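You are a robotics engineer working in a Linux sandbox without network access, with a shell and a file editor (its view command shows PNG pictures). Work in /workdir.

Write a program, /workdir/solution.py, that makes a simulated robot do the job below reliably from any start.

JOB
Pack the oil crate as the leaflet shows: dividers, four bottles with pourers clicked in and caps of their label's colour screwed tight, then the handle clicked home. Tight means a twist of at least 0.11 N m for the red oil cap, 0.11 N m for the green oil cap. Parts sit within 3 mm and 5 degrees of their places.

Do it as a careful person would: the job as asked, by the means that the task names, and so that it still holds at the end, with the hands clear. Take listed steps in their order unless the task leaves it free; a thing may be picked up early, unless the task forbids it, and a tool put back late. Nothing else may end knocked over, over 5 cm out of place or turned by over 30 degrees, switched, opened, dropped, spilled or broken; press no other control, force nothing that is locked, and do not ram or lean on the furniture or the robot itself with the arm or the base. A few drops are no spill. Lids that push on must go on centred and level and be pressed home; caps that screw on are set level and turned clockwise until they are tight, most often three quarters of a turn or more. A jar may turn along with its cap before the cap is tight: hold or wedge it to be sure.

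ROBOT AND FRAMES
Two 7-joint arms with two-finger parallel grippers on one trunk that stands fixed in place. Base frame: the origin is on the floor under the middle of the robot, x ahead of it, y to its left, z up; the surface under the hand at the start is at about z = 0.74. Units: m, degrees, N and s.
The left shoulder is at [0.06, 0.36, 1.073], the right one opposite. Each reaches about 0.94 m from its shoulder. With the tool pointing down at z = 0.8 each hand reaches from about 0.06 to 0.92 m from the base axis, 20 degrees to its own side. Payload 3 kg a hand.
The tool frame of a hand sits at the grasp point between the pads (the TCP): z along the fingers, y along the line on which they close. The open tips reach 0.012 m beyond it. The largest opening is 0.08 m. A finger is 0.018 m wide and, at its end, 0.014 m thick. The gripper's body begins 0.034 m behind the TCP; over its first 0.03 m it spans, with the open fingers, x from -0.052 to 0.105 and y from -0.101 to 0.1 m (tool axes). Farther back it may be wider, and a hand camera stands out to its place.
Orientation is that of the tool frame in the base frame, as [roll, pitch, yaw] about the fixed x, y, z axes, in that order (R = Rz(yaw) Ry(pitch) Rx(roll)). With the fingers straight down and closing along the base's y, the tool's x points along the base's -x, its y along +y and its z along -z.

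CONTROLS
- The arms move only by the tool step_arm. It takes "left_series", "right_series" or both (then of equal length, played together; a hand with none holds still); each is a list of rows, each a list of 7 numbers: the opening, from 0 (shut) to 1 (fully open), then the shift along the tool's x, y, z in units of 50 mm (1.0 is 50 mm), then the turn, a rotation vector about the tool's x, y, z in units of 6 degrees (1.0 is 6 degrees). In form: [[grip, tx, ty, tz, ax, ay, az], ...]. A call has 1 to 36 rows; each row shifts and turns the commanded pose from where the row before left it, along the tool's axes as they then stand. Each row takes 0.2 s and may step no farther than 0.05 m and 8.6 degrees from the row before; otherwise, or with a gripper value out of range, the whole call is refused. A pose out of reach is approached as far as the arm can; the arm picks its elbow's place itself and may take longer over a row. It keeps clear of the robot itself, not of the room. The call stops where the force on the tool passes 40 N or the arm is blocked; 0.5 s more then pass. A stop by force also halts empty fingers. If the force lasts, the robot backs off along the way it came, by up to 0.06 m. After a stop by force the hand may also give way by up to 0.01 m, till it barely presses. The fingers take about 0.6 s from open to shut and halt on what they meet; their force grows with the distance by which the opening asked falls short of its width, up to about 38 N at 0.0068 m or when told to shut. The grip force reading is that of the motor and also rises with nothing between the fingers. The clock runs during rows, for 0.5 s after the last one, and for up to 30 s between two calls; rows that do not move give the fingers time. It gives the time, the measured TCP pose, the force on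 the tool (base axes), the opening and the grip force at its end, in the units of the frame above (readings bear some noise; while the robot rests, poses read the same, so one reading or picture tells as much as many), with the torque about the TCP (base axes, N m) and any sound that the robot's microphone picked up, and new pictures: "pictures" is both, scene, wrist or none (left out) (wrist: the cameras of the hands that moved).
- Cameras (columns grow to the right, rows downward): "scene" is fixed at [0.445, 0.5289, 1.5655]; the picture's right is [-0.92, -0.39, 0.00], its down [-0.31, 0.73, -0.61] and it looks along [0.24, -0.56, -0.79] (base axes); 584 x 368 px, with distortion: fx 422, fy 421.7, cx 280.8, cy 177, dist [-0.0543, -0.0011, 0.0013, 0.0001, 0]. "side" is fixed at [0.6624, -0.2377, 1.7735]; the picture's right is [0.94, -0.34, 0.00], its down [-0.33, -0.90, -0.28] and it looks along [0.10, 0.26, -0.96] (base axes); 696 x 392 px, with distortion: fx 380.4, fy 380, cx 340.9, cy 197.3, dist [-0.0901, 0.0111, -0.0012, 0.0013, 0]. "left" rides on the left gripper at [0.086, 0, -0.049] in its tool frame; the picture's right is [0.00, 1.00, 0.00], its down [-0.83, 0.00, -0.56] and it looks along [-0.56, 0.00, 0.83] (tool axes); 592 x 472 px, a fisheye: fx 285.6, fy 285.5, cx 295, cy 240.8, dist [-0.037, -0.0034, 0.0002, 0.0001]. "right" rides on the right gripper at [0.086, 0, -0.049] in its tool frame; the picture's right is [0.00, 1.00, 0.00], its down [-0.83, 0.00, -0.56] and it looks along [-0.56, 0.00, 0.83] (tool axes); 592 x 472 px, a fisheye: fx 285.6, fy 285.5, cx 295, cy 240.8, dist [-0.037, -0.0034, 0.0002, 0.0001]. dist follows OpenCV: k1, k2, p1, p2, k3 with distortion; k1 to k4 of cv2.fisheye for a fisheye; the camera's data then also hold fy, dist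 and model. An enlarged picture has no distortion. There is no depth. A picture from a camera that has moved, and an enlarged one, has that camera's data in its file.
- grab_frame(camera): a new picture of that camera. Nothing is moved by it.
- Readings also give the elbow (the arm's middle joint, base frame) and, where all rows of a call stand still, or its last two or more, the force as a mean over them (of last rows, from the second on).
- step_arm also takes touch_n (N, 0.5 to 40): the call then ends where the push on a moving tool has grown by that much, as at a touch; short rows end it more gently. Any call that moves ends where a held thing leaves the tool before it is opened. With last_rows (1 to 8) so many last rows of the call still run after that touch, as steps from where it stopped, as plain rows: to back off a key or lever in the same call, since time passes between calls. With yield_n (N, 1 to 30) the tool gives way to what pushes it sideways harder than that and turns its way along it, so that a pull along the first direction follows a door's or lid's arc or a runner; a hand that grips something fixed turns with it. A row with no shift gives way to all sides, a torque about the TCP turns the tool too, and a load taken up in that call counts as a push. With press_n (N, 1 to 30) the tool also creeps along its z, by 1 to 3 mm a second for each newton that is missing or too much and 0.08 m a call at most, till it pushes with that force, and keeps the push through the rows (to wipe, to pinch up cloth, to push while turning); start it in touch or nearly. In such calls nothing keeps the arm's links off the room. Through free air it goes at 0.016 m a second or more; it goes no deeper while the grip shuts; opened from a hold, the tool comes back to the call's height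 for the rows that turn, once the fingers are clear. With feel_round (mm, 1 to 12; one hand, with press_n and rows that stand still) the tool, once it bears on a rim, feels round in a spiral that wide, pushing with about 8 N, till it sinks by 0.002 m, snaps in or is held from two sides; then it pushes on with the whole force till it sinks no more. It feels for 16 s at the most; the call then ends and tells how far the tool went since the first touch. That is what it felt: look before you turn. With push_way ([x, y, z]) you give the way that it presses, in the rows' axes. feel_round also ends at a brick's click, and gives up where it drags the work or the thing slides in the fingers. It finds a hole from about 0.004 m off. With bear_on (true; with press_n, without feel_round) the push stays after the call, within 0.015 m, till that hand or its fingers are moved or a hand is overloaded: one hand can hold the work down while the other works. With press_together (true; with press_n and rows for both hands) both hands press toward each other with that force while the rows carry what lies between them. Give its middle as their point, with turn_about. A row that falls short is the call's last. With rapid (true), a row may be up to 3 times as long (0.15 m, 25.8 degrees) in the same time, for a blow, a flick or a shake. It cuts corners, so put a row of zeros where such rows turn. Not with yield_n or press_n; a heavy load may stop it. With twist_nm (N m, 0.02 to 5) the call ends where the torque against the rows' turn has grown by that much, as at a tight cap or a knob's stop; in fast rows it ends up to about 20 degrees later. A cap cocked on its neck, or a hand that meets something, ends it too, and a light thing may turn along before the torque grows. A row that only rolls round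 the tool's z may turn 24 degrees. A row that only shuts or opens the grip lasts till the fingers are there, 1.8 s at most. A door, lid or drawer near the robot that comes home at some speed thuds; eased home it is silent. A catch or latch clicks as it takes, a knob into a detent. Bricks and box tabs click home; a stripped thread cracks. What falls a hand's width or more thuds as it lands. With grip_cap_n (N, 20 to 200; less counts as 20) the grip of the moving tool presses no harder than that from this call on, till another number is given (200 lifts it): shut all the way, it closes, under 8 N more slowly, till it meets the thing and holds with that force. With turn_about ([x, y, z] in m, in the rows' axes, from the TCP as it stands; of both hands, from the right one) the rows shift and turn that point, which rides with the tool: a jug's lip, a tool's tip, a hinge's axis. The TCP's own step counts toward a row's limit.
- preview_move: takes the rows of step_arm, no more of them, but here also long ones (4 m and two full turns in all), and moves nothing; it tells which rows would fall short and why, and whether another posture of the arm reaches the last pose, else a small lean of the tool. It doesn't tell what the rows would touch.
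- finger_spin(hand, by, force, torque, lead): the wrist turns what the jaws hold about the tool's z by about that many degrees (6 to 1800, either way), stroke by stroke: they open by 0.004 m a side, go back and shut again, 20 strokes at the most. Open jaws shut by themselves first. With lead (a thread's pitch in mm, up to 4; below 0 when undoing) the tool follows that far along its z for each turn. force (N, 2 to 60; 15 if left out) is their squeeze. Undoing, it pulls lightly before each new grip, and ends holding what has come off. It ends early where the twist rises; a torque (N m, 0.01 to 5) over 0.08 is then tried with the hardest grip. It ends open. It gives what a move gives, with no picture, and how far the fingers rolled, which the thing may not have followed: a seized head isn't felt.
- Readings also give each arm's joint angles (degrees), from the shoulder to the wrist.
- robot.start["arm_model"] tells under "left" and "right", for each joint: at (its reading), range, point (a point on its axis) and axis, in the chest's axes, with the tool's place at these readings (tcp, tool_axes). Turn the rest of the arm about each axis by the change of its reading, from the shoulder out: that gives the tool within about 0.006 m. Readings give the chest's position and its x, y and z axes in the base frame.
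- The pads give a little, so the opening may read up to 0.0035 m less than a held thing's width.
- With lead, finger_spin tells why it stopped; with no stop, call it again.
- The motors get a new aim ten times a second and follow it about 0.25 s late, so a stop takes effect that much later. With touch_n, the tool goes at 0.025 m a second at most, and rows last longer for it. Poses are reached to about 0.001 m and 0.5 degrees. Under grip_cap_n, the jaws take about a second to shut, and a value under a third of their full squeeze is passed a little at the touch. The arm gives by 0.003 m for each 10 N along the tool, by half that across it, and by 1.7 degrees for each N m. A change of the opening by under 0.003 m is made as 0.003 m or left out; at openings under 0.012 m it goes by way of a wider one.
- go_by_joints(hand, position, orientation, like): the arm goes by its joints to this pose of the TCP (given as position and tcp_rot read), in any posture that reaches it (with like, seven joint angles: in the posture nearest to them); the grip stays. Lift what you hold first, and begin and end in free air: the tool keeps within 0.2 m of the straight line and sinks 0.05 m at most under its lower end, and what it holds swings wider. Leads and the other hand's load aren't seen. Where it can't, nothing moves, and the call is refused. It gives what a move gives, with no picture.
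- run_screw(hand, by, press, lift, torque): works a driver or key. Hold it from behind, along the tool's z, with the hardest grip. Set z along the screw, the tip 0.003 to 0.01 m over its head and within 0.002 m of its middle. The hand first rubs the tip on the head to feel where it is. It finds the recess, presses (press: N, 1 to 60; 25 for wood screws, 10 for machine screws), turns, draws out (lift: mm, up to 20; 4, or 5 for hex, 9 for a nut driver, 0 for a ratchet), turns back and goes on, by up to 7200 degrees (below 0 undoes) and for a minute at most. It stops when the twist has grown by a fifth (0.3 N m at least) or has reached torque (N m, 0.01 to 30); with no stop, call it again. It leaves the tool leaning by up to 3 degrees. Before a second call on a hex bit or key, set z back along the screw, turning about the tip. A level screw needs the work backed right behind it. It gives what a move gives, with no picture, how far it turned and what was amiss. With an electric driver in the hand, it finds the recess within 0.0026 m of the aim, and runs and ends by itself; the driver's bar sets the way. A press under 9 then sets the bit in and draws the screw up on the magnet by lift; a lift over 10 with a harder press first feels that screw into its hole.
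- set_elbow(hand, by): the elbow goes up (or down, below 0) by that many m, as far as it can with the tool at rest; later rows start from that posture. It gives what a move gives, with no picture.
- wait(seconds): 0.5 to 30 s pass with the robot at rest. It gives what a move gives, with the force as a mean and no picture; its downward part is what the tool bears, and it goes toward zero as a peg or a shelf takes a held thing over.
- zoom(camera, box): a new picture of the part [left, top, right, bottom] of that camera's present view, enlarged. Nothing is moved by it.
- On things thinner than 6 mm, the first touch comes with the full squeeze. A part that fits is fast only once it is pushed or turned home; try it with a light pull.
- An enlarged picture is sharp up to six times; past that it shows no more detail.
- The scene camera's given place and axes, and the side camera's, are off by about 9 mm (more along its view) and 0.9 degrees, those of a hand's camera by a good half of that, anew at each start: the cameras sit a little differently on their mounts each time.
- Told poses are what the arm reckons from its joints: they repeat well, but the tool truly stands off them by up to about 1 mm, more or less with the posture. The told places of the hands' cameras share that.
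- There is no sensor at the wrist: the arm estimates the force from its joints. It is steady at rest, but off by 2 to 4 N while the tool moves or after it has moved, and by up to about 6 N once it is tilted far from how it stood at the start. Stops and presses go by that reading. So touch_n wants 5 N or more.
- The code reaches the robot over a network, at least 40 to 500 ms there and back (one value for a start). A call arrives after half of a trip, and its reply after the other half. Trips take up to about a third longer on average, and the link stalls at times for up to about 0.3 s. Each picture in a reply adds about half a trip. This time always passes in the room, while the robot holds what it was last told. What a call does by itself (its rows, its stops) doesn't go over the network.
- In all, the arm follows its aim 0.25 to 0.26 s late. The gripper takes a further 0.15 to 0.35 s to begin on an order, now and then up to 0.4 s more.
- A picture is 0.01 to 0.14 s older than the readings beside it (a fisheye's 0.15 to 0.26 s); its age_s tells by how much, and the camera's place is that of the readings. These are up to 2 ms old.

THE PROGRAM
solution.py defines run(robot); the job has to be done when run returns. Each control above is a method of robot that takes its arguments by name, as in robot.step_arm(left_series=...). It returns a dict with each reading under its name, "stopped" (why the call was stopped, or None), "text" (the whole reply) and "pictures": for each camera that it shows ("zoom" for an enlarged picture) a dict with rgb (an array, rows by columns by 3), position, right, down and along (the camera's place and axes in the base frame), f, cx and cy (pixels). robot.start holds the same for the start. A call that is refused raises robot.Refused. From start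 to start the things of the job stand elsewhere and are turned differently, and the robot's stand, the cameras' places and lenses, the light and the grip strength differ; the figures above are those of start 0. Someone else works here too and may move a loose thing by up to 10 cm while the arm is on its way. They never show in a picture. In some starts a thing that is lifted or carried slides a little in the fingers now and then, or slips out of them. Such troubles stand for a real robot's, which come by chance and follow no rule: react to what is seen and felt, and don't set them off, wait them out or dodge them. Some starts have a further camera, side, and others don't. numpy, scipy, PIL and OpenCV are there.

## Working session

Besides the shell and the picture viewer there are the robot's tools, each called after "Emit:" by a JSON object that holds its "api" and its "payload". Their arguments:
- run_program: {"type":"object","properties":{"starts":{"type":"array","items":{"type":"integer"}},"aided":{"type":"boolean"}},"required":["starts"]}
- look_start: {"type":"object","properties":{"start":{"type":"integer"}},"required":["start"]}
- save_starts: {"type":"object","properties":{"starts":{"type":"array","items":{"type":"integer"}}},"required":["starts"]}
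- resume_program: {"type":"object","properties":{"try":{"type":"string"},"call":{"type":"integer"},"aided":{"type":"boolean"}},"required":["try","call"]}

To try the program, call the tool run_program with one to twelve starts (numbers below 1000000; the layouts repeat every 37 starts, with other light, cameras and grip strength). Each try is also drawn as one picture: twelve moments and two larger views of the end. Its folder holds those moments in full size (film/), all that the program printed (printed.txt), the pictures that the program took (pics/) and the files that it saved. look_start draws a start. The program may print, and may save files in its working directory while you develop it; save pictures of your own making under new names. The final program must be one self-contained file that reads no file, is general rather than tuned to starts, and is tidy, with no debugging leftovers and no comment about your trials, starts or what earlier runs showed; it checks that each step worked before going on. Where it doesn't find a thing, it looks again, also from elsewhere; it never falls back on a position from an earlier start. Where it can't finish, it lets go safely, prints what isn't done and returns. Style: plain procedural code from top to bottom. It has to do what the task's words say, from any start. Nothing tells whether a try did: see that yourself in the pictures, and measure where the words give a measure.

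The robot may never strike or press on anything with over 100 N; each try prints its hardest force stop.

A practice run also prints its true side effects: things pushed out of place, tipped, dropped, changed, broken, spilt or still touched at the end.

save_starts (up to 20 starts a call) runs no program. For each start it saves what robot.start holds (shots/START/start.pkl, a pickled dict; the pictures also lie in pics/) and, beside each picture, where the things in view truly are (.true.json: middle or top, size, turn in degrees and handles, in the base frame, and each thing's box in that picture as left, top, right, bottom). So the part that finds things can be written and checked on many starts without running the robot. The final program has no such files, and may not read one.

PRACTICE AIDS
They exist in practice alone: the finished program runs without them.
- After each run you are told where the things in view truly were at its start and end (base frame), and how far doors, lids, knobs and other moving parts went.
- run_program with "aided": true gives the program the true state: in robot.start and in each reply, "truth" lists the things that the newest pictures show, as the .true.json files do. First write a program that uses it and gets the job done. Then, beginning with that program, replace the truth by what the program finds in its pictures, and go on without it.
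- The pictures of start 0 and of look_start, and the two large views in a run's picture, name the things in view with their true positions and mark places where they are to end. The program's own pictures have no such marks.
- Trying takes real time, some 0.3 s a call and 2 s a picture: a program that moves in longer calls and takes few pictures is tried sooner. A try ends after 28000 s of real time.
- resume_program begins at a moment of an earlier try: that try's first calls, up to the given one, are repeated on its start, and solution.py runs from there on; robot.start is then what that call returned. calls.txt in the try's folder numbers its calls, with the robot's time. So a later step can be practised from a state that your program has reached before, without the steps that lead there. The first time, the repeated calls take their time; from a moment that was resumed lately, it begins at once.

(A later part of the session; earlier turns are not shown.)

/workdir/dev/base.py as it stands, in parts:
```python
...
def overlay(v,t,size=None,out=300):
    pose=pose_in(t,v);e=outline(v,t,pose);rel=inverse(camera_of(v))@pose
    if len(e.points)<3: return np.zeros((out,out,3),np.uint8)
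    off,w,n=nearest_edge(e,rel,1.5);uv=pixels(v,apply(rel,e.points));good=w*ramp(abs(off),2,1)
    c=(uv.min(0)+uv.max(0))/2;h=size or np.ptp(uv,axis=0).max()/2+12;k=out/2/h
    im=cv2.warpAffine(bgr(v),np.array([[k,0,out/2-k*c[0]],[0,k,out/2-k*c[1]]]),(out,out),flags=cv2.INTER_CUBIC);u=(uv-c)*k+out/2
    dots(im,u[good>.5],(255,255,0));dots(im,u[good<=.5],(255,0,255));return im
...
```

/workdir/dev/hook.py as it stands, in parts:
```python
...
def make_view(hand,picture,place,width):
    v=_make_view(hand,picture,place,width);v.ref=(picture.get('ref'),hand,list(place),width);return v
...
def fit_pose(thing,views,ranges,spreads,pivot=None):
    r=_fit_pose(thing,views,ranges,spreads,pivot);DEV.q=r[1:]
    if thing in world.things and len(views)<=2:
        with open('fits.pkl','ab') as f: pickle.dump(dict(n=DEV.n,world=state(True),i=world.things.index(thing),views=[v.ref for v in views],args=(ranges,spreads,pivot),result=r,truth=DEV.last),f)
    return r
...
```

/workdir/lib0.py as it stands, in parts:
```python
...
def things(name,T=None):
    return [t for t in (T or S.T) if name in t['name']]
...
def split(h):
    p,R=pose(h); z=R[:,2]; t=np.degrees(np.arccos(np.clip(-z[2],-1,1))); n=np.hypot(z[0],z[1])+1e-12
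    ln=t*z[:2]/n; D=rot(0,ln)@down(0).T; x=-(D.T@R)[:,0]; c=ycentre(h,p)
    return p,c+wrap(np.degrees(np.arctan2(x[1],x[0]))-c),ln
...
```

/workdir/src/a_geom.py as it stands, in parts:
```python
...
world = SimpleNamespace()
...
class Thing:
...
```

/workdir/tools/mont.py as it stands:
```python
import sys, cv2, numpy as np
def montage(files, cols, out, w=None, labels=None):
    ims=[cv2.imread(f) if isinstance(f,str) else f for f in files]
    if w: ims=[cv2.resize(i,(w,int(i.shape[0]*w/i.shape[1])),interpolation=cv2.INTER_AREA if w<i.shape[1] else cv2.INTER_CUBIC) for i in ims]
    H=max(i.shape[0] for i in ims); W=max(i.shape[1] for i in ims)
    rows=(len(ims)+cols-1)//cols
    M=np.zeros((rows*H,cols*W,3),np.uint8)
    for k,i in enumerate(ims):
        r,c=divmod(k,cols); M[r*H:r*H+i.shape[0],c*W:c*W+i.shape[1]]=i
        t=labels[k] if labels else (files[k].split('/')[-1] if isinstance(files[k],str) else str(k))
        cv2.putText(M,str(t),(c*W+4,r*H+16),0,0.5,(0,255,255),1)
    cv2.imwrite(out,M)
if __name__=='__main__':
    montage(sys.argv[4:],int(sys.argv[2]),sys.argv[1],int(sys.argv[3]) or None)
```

```bash
cd /workdir; cut -c1-200 runs/017_start0/log.txt; echo; cut -c1-200 runs/017_start20/log.txt | head -30
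```

```text
7 20s STOCK missing [] []
7 20s STATE stage 0 cpu 44
7 20s TAKE left crate [0.72, -0.034, 0.798] yaw -77 lean 0 -> table [0.64, -0.034, 0.798] yaw -77 lean 0 cost 0.0
9 61s   locate crate True q 0.82 n 371 moved [1.  1.6 0.2] err [-0.   0.3  0.2] yaw 0.2 tilt 0.0/0
12 66s     l  {'touch_n': 8} [0.7217, -0.0327, 0.7985] [-179.9, 0.1, 103.2] F [-1.5, -1.8, 3.0] w 0.0247 []
14 68s   width 0.0088
16 72s     l  {'touch_n': 6} [0.6395, -0.0348, 0.7986] [179.8, 0.0, 102.8] F [-0.3, -2.3, -1.8] w 0.0088 ['stopped in row 5 (left hand): TOUCH']
19 76s   locate crate True q 0.83 n 377 moved [-0.   0.   0.2] err [-1.  -0.2  0.2] yaw 0.0 tilt 0.0/0
19 76s STATE stage 0 cpu 45
19 76s TAKE left green bottle [0.795, 0.208, 0.866] yaw -64 lean 0 -> table [0.685, 0.218, 0.866] yaw -60 lean 0 cost 0.0
20 81s   locate green bottle True q 0.71 n 129 moved [-0.4 -0.3  0. ] err [-1.3 -0.8  0. ] yaw -0.3 tilt 0.0/0
24 86s     l  {'touch_n': 8} [0.7949, 0.2091, 0.8657] [-179.7, -0.1, 115.5] F [-1.3, 0.7, -0.1] w 0.0419 []
26 90s   width 0.0263
27 93s   grip green bottle True q 0.77 n 129 change [-0.9 -0.2  0.4] [ 0.2  0.7 -0.5] err [-1.6 -0.9 -0.1] yaw -0.5 tilt 0.9/0
29 96s     l  {'touch_n': 6} [0.6857, 0.2192, 0.8665] [179.7, 0.4, 120.0] F [-1.6, -1.6, -2.5] w 0.0263 ['stopped in row 5 (left hand): TOUCH']
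32 100s   locate green bottle True q 0.76 n 129 moved [-0.3  0.6 -0. ] err [-1.2 -1.  -0. ] yaw 0.1 tilt 0.0/0
32 100s STATE stage 0 cpu 46
32 100s TAKE left divider [0.844, 0.234, 0.792] yaw -90 lean 0 -> seat [0.688, 0.005, 0.795] yaw -167 lean 0 cost 2.4
33 104s   locate divider True q 0.78 n 157 moved [0.2 1.7 0. ] err [-0.7  0.8  0. ] yaw -0.0 tilt 0.0/0
37 110s     l  {'touch_n': 8} [0.8444, 0.2357, 0.7925] [-179.6, 0.0, 89.8] F [-1.4, -1.4, 1.6] w 0.0212 []
39 112s   width 0.0047
41 116s   grip divider True q 0.53 n 222 change [-1.7  0.2  2.4] [ 0.1  0.8 -0.1] err [-1.7 -0.4 -1.2] yaw -0.0 tilt 1.0/0
41 116s   locate crate True q 0.84 n 323 moved [ 0.1 -0.6  1. ] err [-0.9 -0.8  1.1] yaw -0.7 tilt 0.0/0
43 119s   grip divider True q 0.53 n 222 change [-0.   0.1  0. ] [ 0.   0.  -0.1] err [-2.1 -0.4 -1.3] yaw -0.5 tilt 0.1/1
43 119s   locate crate True q 0.83 n 331 moved [ 0.1  0.6 -0.4] err [-0.8 -0.2  0.8] yaw -0.2 tilt 0.0/0
47 125s     l  {'touch_n': 6} [0.6904, 0.0054, 0.8535] [179.8, 0.9, 12.9] F [-1.4, -0.5, -1.1] w 0.0047 ['stopped in row 3 (left hand): TOUCH']
47 125s   over seat 55.3 aside [-0.3  0.2]
47 125s   over seat 55.3 aside [-0.3  0.2]
52 132s     l  {'touch_n': 6} [0.6906, 0.0049, 0.7964] [-179.9, 0.9, 12.6] F [-0.3, -0.6, 1.7] w 0.0047 ['stopped in row 14 (left hand): TOUCH']
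52 132s   over seat -1.8 aside [0.6 0.6]
55 136s   locate divider True q 0.53 n 102 moved [-2.6  0.1  0.1] err [-4.4 -0.1  0.8] yaw 0.2 tilt 0.0/0
55 136s STATE stage 1 cpu 49
55 136s TAKE left divider [0.89, 0.214, 0.792] yaw -90 lean 15 -> seat [0.693, -0.015, 0.796] yaw -77 lean 0 cost 4.4
56 141s   locate divider True q 0.85 n 151 moved [ 0.2  1.5 -0.1] err [-0.4  0.4 -0.1] yaw -0.4 tilt 180.0/180
60 146s     l  {'touch_n': 8} [0.8899, 0.2151, 0.7921] [164.8, 0.3, 89.6] F [0.1, -1.0, 1.4] w 0.0207 []
62 150s   width 0.0045
64 154s   grip divider True q 0.64 n 282 change [ 0.1  0.2 -0.2] [ 0.3 -0.6 -0.1] err [ 0.1 -0.9 -0.9] yaw 0.1 tilt 179.2/179
64 154s   locate crate True q 0.81 n 342 moved [ 1.1  0.3 -0.5] err [-0.7  0.   0.2] yaw -0.3 tilt 0.0/0
68 162s     l  {'touch_n': 6} [0.6938, -0.0151, 0.7951] [179.9, -0.5, 102.6] F [-0.6, -0.8, 2.1] w 0.0045 ['stopped in row 15 (left hand): TOUCH']
68 162s   over seat 0.0 aside [-0.5  0.1]
71 166s   locate divider True q 0.73 n 106 moved [-0.5 -0.1  0. ] err [-1.2 -0.1  0.2] yaw -0.1 tilt 180.0/180
71 166s STATE stage 2 cpu 50
71 166s TAKE left green bottle [0.685, 0.219, 0.866] yaw -60 lean 0 -> seat [0.669, -0.028, 0.869] yaw -77 lean 0 cost 0.0
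72 170s   locate green bottle True q 0.73 n 129 moved [ 7.   0.4 -0. ] err [-2.2 -0.5 -0. ] yaw -0.7 tilt 0.0/0
76 176s     l  {'touch_n': 8} [0.6914, 0.2197, 0.8664] [179.9, 0.1, 118.4] F [-0.4, 0.3, 0.9] w 0.0416 []
78 179s   width 0.0263
80 182s   grip green bottle True q 0.71 n 258 change [-1.3 -0.2  0.5] [-0.3 -0.1 -0.6] err [-1.2 -0.1 -0.3] yaw 0.1 tilt 0.3/1
80 182s   locate crate True q 0.86 n 307 moved [-0.8  0.5 -1.1] err [-1.5  0.5 -0.8] yaw -0.2 tilt 0.0/0
84 190s     l  {'touch_n': 6} [0.6682, -0.0256, 0.8698] [-179.9, 0.2, 102.5] F [-3.0, -0.7, -1.1] w 0.0263 ['stopped in row 14 (left hand): TOUCH']
84 190s   over seat 1.1 aside [0.1 0.4]
87 194s   locate green bottle True q 0.63 n 101 moved [-0.3  0.4  0.5] err [-1.3  0.3 -0.3] yaw 0.0 tilt 0.0/0
87 194s STATE stage 2 cpu 53
87 194s TAKE left red bottle [0.793, 0.297, 0.866] yaw -102 lean 0 -> seat [0.709, 0.038, 0.868] yaw -32 lean 0 cost 0.2
88 198s   locate red bottle True q 0.69 n 136 moved [11.4 -0.9 -0.1] err [-0.5 -0.3 -0.1] yaw -0.4 tilt 0.0/0
92 204s     l  {'touch_n': 8} [0.8047, 0.296, 0.8663] [-179.8, 0.2, 76.6] F [-1.8, 0.1, 0.0] w 0.0421 []
94 207s   width 0.0257
96 212s   grip red bottle True q 0.65 n 266 change [ 0.  -0.1 -0.1] [-0.5 -0.1 -0.4] err [-0.5  0.4 -0.2] yaw -0.2 tilt 0.6/1
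96 212s   locate crate True q 0.87 n 214 moved [-0.1 -1.   0.6] err [-1.6 -0.5 -0.2] yaw -0.3 tilt 0.0/0
100 220s     l  {'touch_n': 6} [0.7089, 0.0377, 0.8691] [-179.1, -0.2, 147.5] F [-1.0, 0.0, -2.9] w 0.0257 ['stopped in row 14 (left hand): TOUCH']
100 220s   over seat 0.4 aside [0.4 0.4]
103 224s   locate red bottle True q 0.56 n 95 moved [-1.2 -0.4 -0.2] err [-1.2 -0.3 -0.4] yaw -0.1 tilt 0.0/0
103 224s STATE stage 2 cpu 55
103 224s TAKE right red bottle [0.782, -0.293, 0.866] yaw -14 lean 0 -> seat [0.656, 0.025, 0.869] yaw 58 lean 0 cost 0.6
105 234s   locate red bottle True q 0.70 n 137 moved [-0.3 -0.2  0.1] err [-0.6 -0.2  0.1] yaw -0.7 tilt 0.0/0
109 239s     r  {'touch_n': 8} [0.7812, -0.2928, 0.8657] [-179.9, 0.3, 163.1] F [-0.2, -1.1, 2.1] w 0.0419 []
111 242s   width 0.0257
113 247s   grip red bottle True q 0.58 n 274 change [-0.8 -0.1 -1. ] [-0.1  0.5 -0.7] err [ 0.3 -0.4  0.4] yaw -0.7 tilt 0.3/1
113 247s   locate crate True q 0.80 n 246 moved [ 1.5  0.3 -0.1] err [-0.1 -0.1 -0.4] yaw -0.0 tilt 0.0/0
117 255s     r  {'touch_n': 6} [0.6572, 0.0252, 0.869] [-179.8, 0.5, -122.7] F [-0.6, -1.7, -1.2] w 0.0257 ['stopped in row 15 (right hand): TOUCH']
117 255s   over seat 1.3 aside [-0.8 -0.2]
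120 259s   locate red bottle True q 0.59 n 93 moved [0.7 0.7 0.2] err [ 0.9 -0.1 -0.2] yaw 0.4 tilt 0.0/0
120 259s STATE stage 2 cpu 57
120 259s TAKE right green bottle [0.768, -0.216, 0.866] yaw 137 lean 0 -> seat [0.723, -0.016, 0.869] yaw 58 lean 0 cost 0.6
121 264s   locate green bottle True q 0.67 n 137 moved [-0.3  0.   0.1] err [-0.3  0.5  0.1] yaw -1.3 tilt 0.0/0
125 269s     r  {'touch_n': 8} [0.7672, -0.2147, 0.8669] [179.7, 0.2, -44.4] F [-1.0, 0.0, 2.1] w 0.0418 []
127 272s   width 0.0256
129 277s   grip green bottle True q 0.62 n 274 change [-0.6 -0.4  0.7] [-0.   1.  -0.7] err [ 0.4 -0.4  0.4] yaw -0.3 tilt 1.1/0
129 277s   locate crate True q 0.88 n 182 moved [0.7 0.1 0.2] err [ 0.6 -0.  -0.2] yaw -0.8 tilt 0.0/0
133 285s     r  {'touch_n': 6} [0.7224, -0.0157, 0.8703] [-179.5, 1.2, -123.5] F [-0.4, 0.7, -0.1] w 0.0256 ['stopped in row 15 (right hand): TOUCH']
133 285s   over seat 0.8 aside [-0.5  0.2]
136 289s   locate green bottle True q 0.53 n 93 moved [0.4 0.1 0.1] err [ 0.4  0.2 -0.1] yaw -0.7 tilt 0.0/0
136 289s STATE stage 3 cpu 59
140 289s VERDICT 16 ['pourer OUT', 'red cap OUT', 'pourer OUT', 'red cap OUT', 'pourer OUT', 'green cap OUT', 'pourer OUT', 'green cap OUT', 'handle OUT']

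7 18s STOCK missing [] []
7 18s STATE stage 0 cpu 42
7 18s TAKE left divider [0.745, 0.319, 0.792] yaw -90 lean 0 -> seat [0.601, 0.066, 0.795] yaw -73 lean 0 cost 1.8
9 58s   locate divider True q 0.86 n 97 moved [ 0.1 -0.7  0. ] err [ 0.4 -1.5  0. ] yaw 0.1 tilt 0.0/0
13 63s     l  {'touch_n': 8} [0.7457, 0.3186, 0.7921] [179.9, 0.4, 90.0] F [0.0, 1.1, 1.1] w 0.0208 []
15 66s   width 0.0045
17 70s   grip divider True q 0.79 n 164 change [ 0.1  0.  -1. ] [-0.   1.1 -0.1] err [ 0.4 -0.4  0.8] yaw 0.2 tilt 1.0/0
17 70s   locate crate True q 0.84 n 319 moved [0.5 0.9 0.6] err [0.7 0.2 0.6] yaw -0.4 tilt 0.0/0
19 72s   grip divider True q 0.79 n 160 change [ 1.3  0.  -1.2] [ 0. -1.  0.] err [0.  0.2 1.9] yaw -0.3 tilt 1.0/1
19 72s   locate crate True q 0.85 n 313 moved [-0.2 -0.1  0.1] err [0.6 0.1 0.7] yaw -0.4 tilt 0.0/0
23 76s     l  {'touch_n': 6} [0.6023, 0.066, 0.8515] [179.8, 0.4, 106.1] F [0.9, 0.4, 0.9] w 0.0045 ['stopped in row 3 (left hand): TOUCH']
23 76s   over seat 58.0 aside [0.5 0.6]
23 76s   over seat 58.0 aside [0.5 0.6]
28 81s     l  {'touch_n': 6} [0.6026, 0.0655, 0.8517] [179.8, 0.4, 106.1] F [0.4, 0.9, 1.8] w 0.0045 ['stopped in row 3 (left hand): TOUCH']
28 81s   over seat 58.2 aside [-0.1  0.7]
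28 81s   over seat 58.2 aside [-0.1  0.7]
33 86s     l  {'touch_n': 6} [0.6014, 0.0656, 0.8513] [179.9, -0.4, 106.1] F [0.9, 0.8, -0.2] w 0.0045 ['stopped in row 3 (left hand): TOUCH']
33 86s   over seat 57.8 aside [ 0.4 -0.4]
33 86s   over seat 57.8 aside [ 0.4 -0.4]
38 90s     l  {'touch_n': 6} [0.6025, 0.0656, 0.8527] [-180.0, -0.2, 106.4] F [-0.1, 1.6, 0.6] w 0.0045 ['stopped in row 2 (left hand): TOUCH']
38 90s   over seat 59.2 aside [0.1 0.6]
38 90s   over seat 59.2 aside [0.1 0.6]
41 92s   grip divider True q 0.78 n 156 change [ 0.   0.  -0.1] [ 0.  -0.2 -0. ] err [-0.1  0.5  2.1] yaw -0.5 tilt 0.5/0
41 92s   locate crate True q 0.84 n 313 moved [-0.  -0.2 -0.3] err [ 0.5 -0.1  0.4] yaw -0.5 tilt 0.0/0
45 96s     l  {'touch_n': 6} [0.6037, 0.0636, 0.8509] [179.8, 0.5, 106.5] F [1.5, 0.5, 0.7] w 0.0045 ['stopped in row 3 (left hand): TOUCH']
45 96s   over seat 57.7 aside [-1.9  1.3]
45 96s   over seat 57.7 aside [-1.9  1.3]
50 102s     l  {'touch_n': 6} [0.6011, 0.0661, 0.8348] [179.8, -0.1, 106.5] F [0.5, 0.8, 1.3] w 0.0045 ['stopped in row 7 (left hand): TOUCH']
50 102s   over seat 41.6 aside [ 1.3 -0.5]
50 102s   over seat 41.6 aside [ 1.3 -0.5]
```

```bash
cd /workdir; cut -c1-200 runs/017_start31/log.txt | head -40; cat > dev/fv.py <<'E'
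"""replay of logged fits: load(try) -> records; setup(rec) -> thing, views"""
from base import *
import json,base
def load(t):
    R=[]
    with open(f'/workdir/runs/{t}/fits.pkl','rb') as f:
        while True:
            try: R.append(pickle.load(f));R[-1]['try']=t
            except EOFError: return R
def unplain(o,memo):
    if id(o) in memo: return memo[id(o)]
    if isinstance(o,SimpleNamespace):
        n=memo[id(o)]=Thing(None,None) if o.is_thing else SimpleNamespace();n.__dict__.update({k:unplain(v,memo) for k,v in vars(o).items() if k!='is_thing'});return n
    if isinstance(o,list): return [unplain(x,memo) for x in o]
    if isinstance(o,dict): return {k:unplain(v,memo) for k,v in o.items()}
    return o
def picture(t,n,c):
    b=f'/workdir/runs/{t}/pics/{n:03d}_{c}';p=json.load(open(b+'.json'));p['rgb']=cv2.imread(b+'.png')[...,::-1].copy();return p
def setup(r):
    vars(world).update(unplain(r['world'],{}));vs=[]
    for (n,c),h,place,w in r['views']:
        p=picture(r['try'],n,c);v=make_view(h,p,place,w);v.rgb=p['rgb'];vs.append(v)
    return world.things[r['i']],vs
def kind(r): return r['world']['things'][r['i']].kind
def held(r): return bool(r['world']['things'][r['i']].holder)
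def apply_result(t,res):
    if t.holder: t.grip=res[0]
    else: t.pose=res[0]
def show(recs,out='a',cols=4,size=460,refit=False):
    ims=[];lab=[]
    for r in recs:
        t,vs=setup(r);res=fit_pose(t,vs,*r['args']) if refit else r['result'];apply_result(t,res)
        ims.append(overlay(vs[-1],t,None,size));lab.append('%s %d %s q%.2f'%(r['try'][-7:],r['n'],t.kind,res[1]))
    montage(ims,cols,f'/workdir/view/{out}.png',None,lab)
if __name__=='__main__':
    recs=[]
    for a in sys.argv[1:]:
        t,ns=a.split(':');recs+=[r for r in load(t) if r['n'] in map(int,ns.split(','))]
    show(recs)
E
```

```text
7 20s STOCK missing [] []
7 20s STATE stage 0 cpu 43
7 20s TAKE right crate [0.778, -0.083, 0.798] yaw 51 lean 0 -> table [0.594, -0.044, 0.798] yaw 81 lean 0 cost 0.0
9 61s   locate crate True q 0.82 n 297 moved [-0.1  0.1  0.4] err [0.2 0.1 0.4] yaw -0.1 tilt 0.0/0
13 66s     r  {'touch_n': 8} [0.7778, -0.0829, 0.7977] [179.9, 0.0, -129.3] F [0.9, 0.5, 0.2] w 0.025 []
15 69s   width 0.0089
17 73s     r  {'touch_n': 6} [0.5935, -0.0438, 0.7983] [-180.0, -0.3, -98.8] F [-0.4, 0.9, -1.0] w 0.0089 ['stopped in row 5 (right hand): TOUCH']
20 77s   locate crate True q 0.87 n 303 moved [ 0.1 -0.8  0.1] err [ 0.4 -0.8  0.1] yaw 0.0 tilt 0.0/0
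20 77s STATE stage 0 cpu 44
20 77s TAKE left red bottle [0.811, 0.23, 0.866] yaw -49 lean 0 -> table [0.761, 0.3, 0.861] yaw -45 lean 0 cost 0.0
22 87s   locate red bottle True q 0.70 n 145 moved [-1.6 -0.3  0. ] err [-0.3 -0.5  0. ] yaw -1.5 tilt 0.0/0
26 92s     l  {'touch_n': 8} [0.8102, 0.2291, 0.8654] [-179.8, 0.1, 128.6] F [1.6, -2.5, -0.7] w 0.042 []
28 95s   width 0.026
29 98s   grip red bottle True q 0.64 n 145 change [-0.  -0.  -0.3] [0.3 0.7 0. ] err [-0.2 -1.   0.1] yaw -1.9 tilt 1.0/1
31 100s     l  {'touch_n': 6} [0.7625, 0.3004, 0.8613] [179.6, 0.7, 135.1] F [3.4, -2.1, -2.4] w 0.026 ['stopped in row 4 (left hand): TOUCH']
34 104s   locate red bottle True q 0.65 n 145 moved [1.  1.2 0.1] err [-0.7 -0.   0.1] yaw -2.4 tilt 0.0/0
34 104s STATE stage 0 cpu 45
34 104s TAKE left divider [0.846, 0.154, 0.792] yaw -90 lean 12 -> seat [0.648, -0.06, 0.795] yaw -99 lean 0 cost 2.4
35 108s   locate divider True q 0.74 n 129 moved [-1.1  0.7 -0. ] err [-0.1 -0.2 -0. ] yaw -0.3 tilt 0.0/0
39 114s     l  {'touch_n': 8} [0.846, 0.1541, 0.7913] [167.9, -0.2, 89.5] F [1.8, -2.5, -0.6] w 0.0208 []
41 116s   width 0.0046
43 120s   grip divider True q 0.63 n 216 change [-0.5  0.3 -1.1] [ 0.1 -0.6  0.2] err [-0.2 -0.7  0.6] yaw -0.0 tilt 0.7/0
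43 120s   locate crate True q 0.85 n 319 moved [-0.6  0.4  0.1] err [-0.2 -0.4  0.3] yaw -0.0 tilt 0.0/0
47 125s     l  {'touch_n': 6} [0.6471, -0.0595, 0.8504] [-179.6, -0.6, 81.2] F [2.8, -3.4, -1.3] w 0.0046 ['stopped in row 3 (left hand): TOUCH']
47 125s   over seat 56.2 aside [0.3 0.5]
47 125s   over seat 56.2 aside [0.3 0.5]
52 133s     l  {'touch_n': 6} [0.6467, -0.0592, 0.7942] [179.9, -0.4, 81.2] F [1.0, -2.3, 1.2] w 0.0046 ['stopped in row 15 (left hand): TOUCH']
52 133s   over seat 0.0 aside [-0.  -0.1]
55 137s   locate divider True q 0.57 n 92 moved [-0.5 -2.2  0.1] err [-0.6 -2.6  0.3] yaw 0.2 tilt 0.0/0
55 137s STATE stage 1 cpu 47
55 137s TAKE left divider [0.892, 0.169, 0.792] yaw -90 lean 21 -> seat [0.609, -0.074, 0.795] yaw -9 lean 0 cost 5.5
56 141s   locate divider False q 0.33 n 140 moved [0. 0. 0.] err [-11.4   8.2  -0. ] yaw 0.9 tilt 180.0/172
56 141s TROUBLE the divider isn't where it was
63 166s   locate red cap False q 0.19 n 201 moved [0. 0. 0.] err [-22.9  -6.    0. ] yaw 0.0 tilt 0.0/0
63 166s   locate green cap False q 0.04 n 207 moved [0. 0. 0.] err [-171.7  169.1    0. ] yaw 0.0 tilt 0.0/90
63 166s   locate pourer False q 0.03 n 428 moved [0. 0. 0.] err [ -9.6 -47.3   0.5] yaw 0.0 tilt 0.0/180
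63 166s STOCK missing [] [('green cap', [0.821, 0.075, 0.761], 90), ('pourer', [0.726, 0.248, 0.756], 70)]
63 166s STATE stage 1 cpu 61
63 166s TROUBLE no way is found to pack a divider
70 202s STOCK missing [] [('green cap', [0.821, 0.075, 0.761], 90), ('pourer', [0.726, 0.247, 0.756], 70)]
```

```bash
cd /workdir && ls && ls src dev tools runs | head -100 && wc -l src/*.py && cat build.py
```

```text
build.py
dev
exp1.py
exp2.py
exp3.py
exp4.py
exp5.py
exp6.py
exp7.py
lib0.py
pics
runs
shots
solution.py
src
start0
tools
view
dev:
base.py
cal0.py
cal1.py
cal2.py
cal3.py
cal4.py
cal5.py
col0.py
col1.py
e0.py
fing.pkl
fv.py
hook.py
mounts.pkl
mounts2.pkl
ms.pkl
plan_map.py
t1.py
t2.py
t3.py
t4.py
t5.py
x1.py

runs:
003_start0
004_start0
005_start0
005_start5
006_start31
007_start31
008_start5
009_start20
010_start20
011_start20
012_start20
013_start20
014_start0
014_start1
014_start10
014_start11
014_start12
014_start2
014_start3
014_start4
014_start6
014_start7
014_start8
014_start9
015_start0
015_start1
015_start12
015_start2
015_start3
015_start9
016_start0
017_start0
017_start20
017_start31
017_start4

src:
a_geom.py
b_view.py
c_fit.py
d_find.py
e_table.py
f_arm.py
g_plan.py
h_look.py
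i_job.py

tools:
geo.py
mont.py
tr.py
  206 src/a_geom.py
   82 src/b_view.py
  243 src/c_fit.py
  173 src/d_find.py
   65 src/e_table.py
  154 src/f_arm.py
  137 src/g_plan.py
  110 src/h_look.py
  296 src/i_job.py
 1466 total
"""build.py [dev] [stop=N] [resume=TRY:CALL] [relook] [extra files...]: concatenates src/*.py (and dev files) into solution.py"""
import glob,sys,base64
text=''.join(open(f).read() for f in sorted(glob.glob('/workdir/src/[a-z]_*.py')))
for a in sys.argv[1:]:
    if a.startswith('stop='): text+='\nSTOP_STAGE=%s\n'%a[5:]
    if a=='relook': text+='\nRELOOK=True\n'
    if a.startswith('resume='):
        t,n=a[7:].split(':');text+='\nRESUME=(%d,%r)\n'%(int(n),base64.b64encode(open('/workdir/runs/%s/state%04d.pkl'%(t,int(n)),'rb').read()))
if 'dev' in sys.argv: text+='\n\n'+open('/workdir/dev/hook.py').read()
for f in sys.argv[1:]:
    if f.endswith('.py'): text+='\n\n'+open(f).read()
open('/workdir/solution.py','w').write(text)
compile(text,'solution.py','exec');print(len(text.split('\n')),'lines')
```

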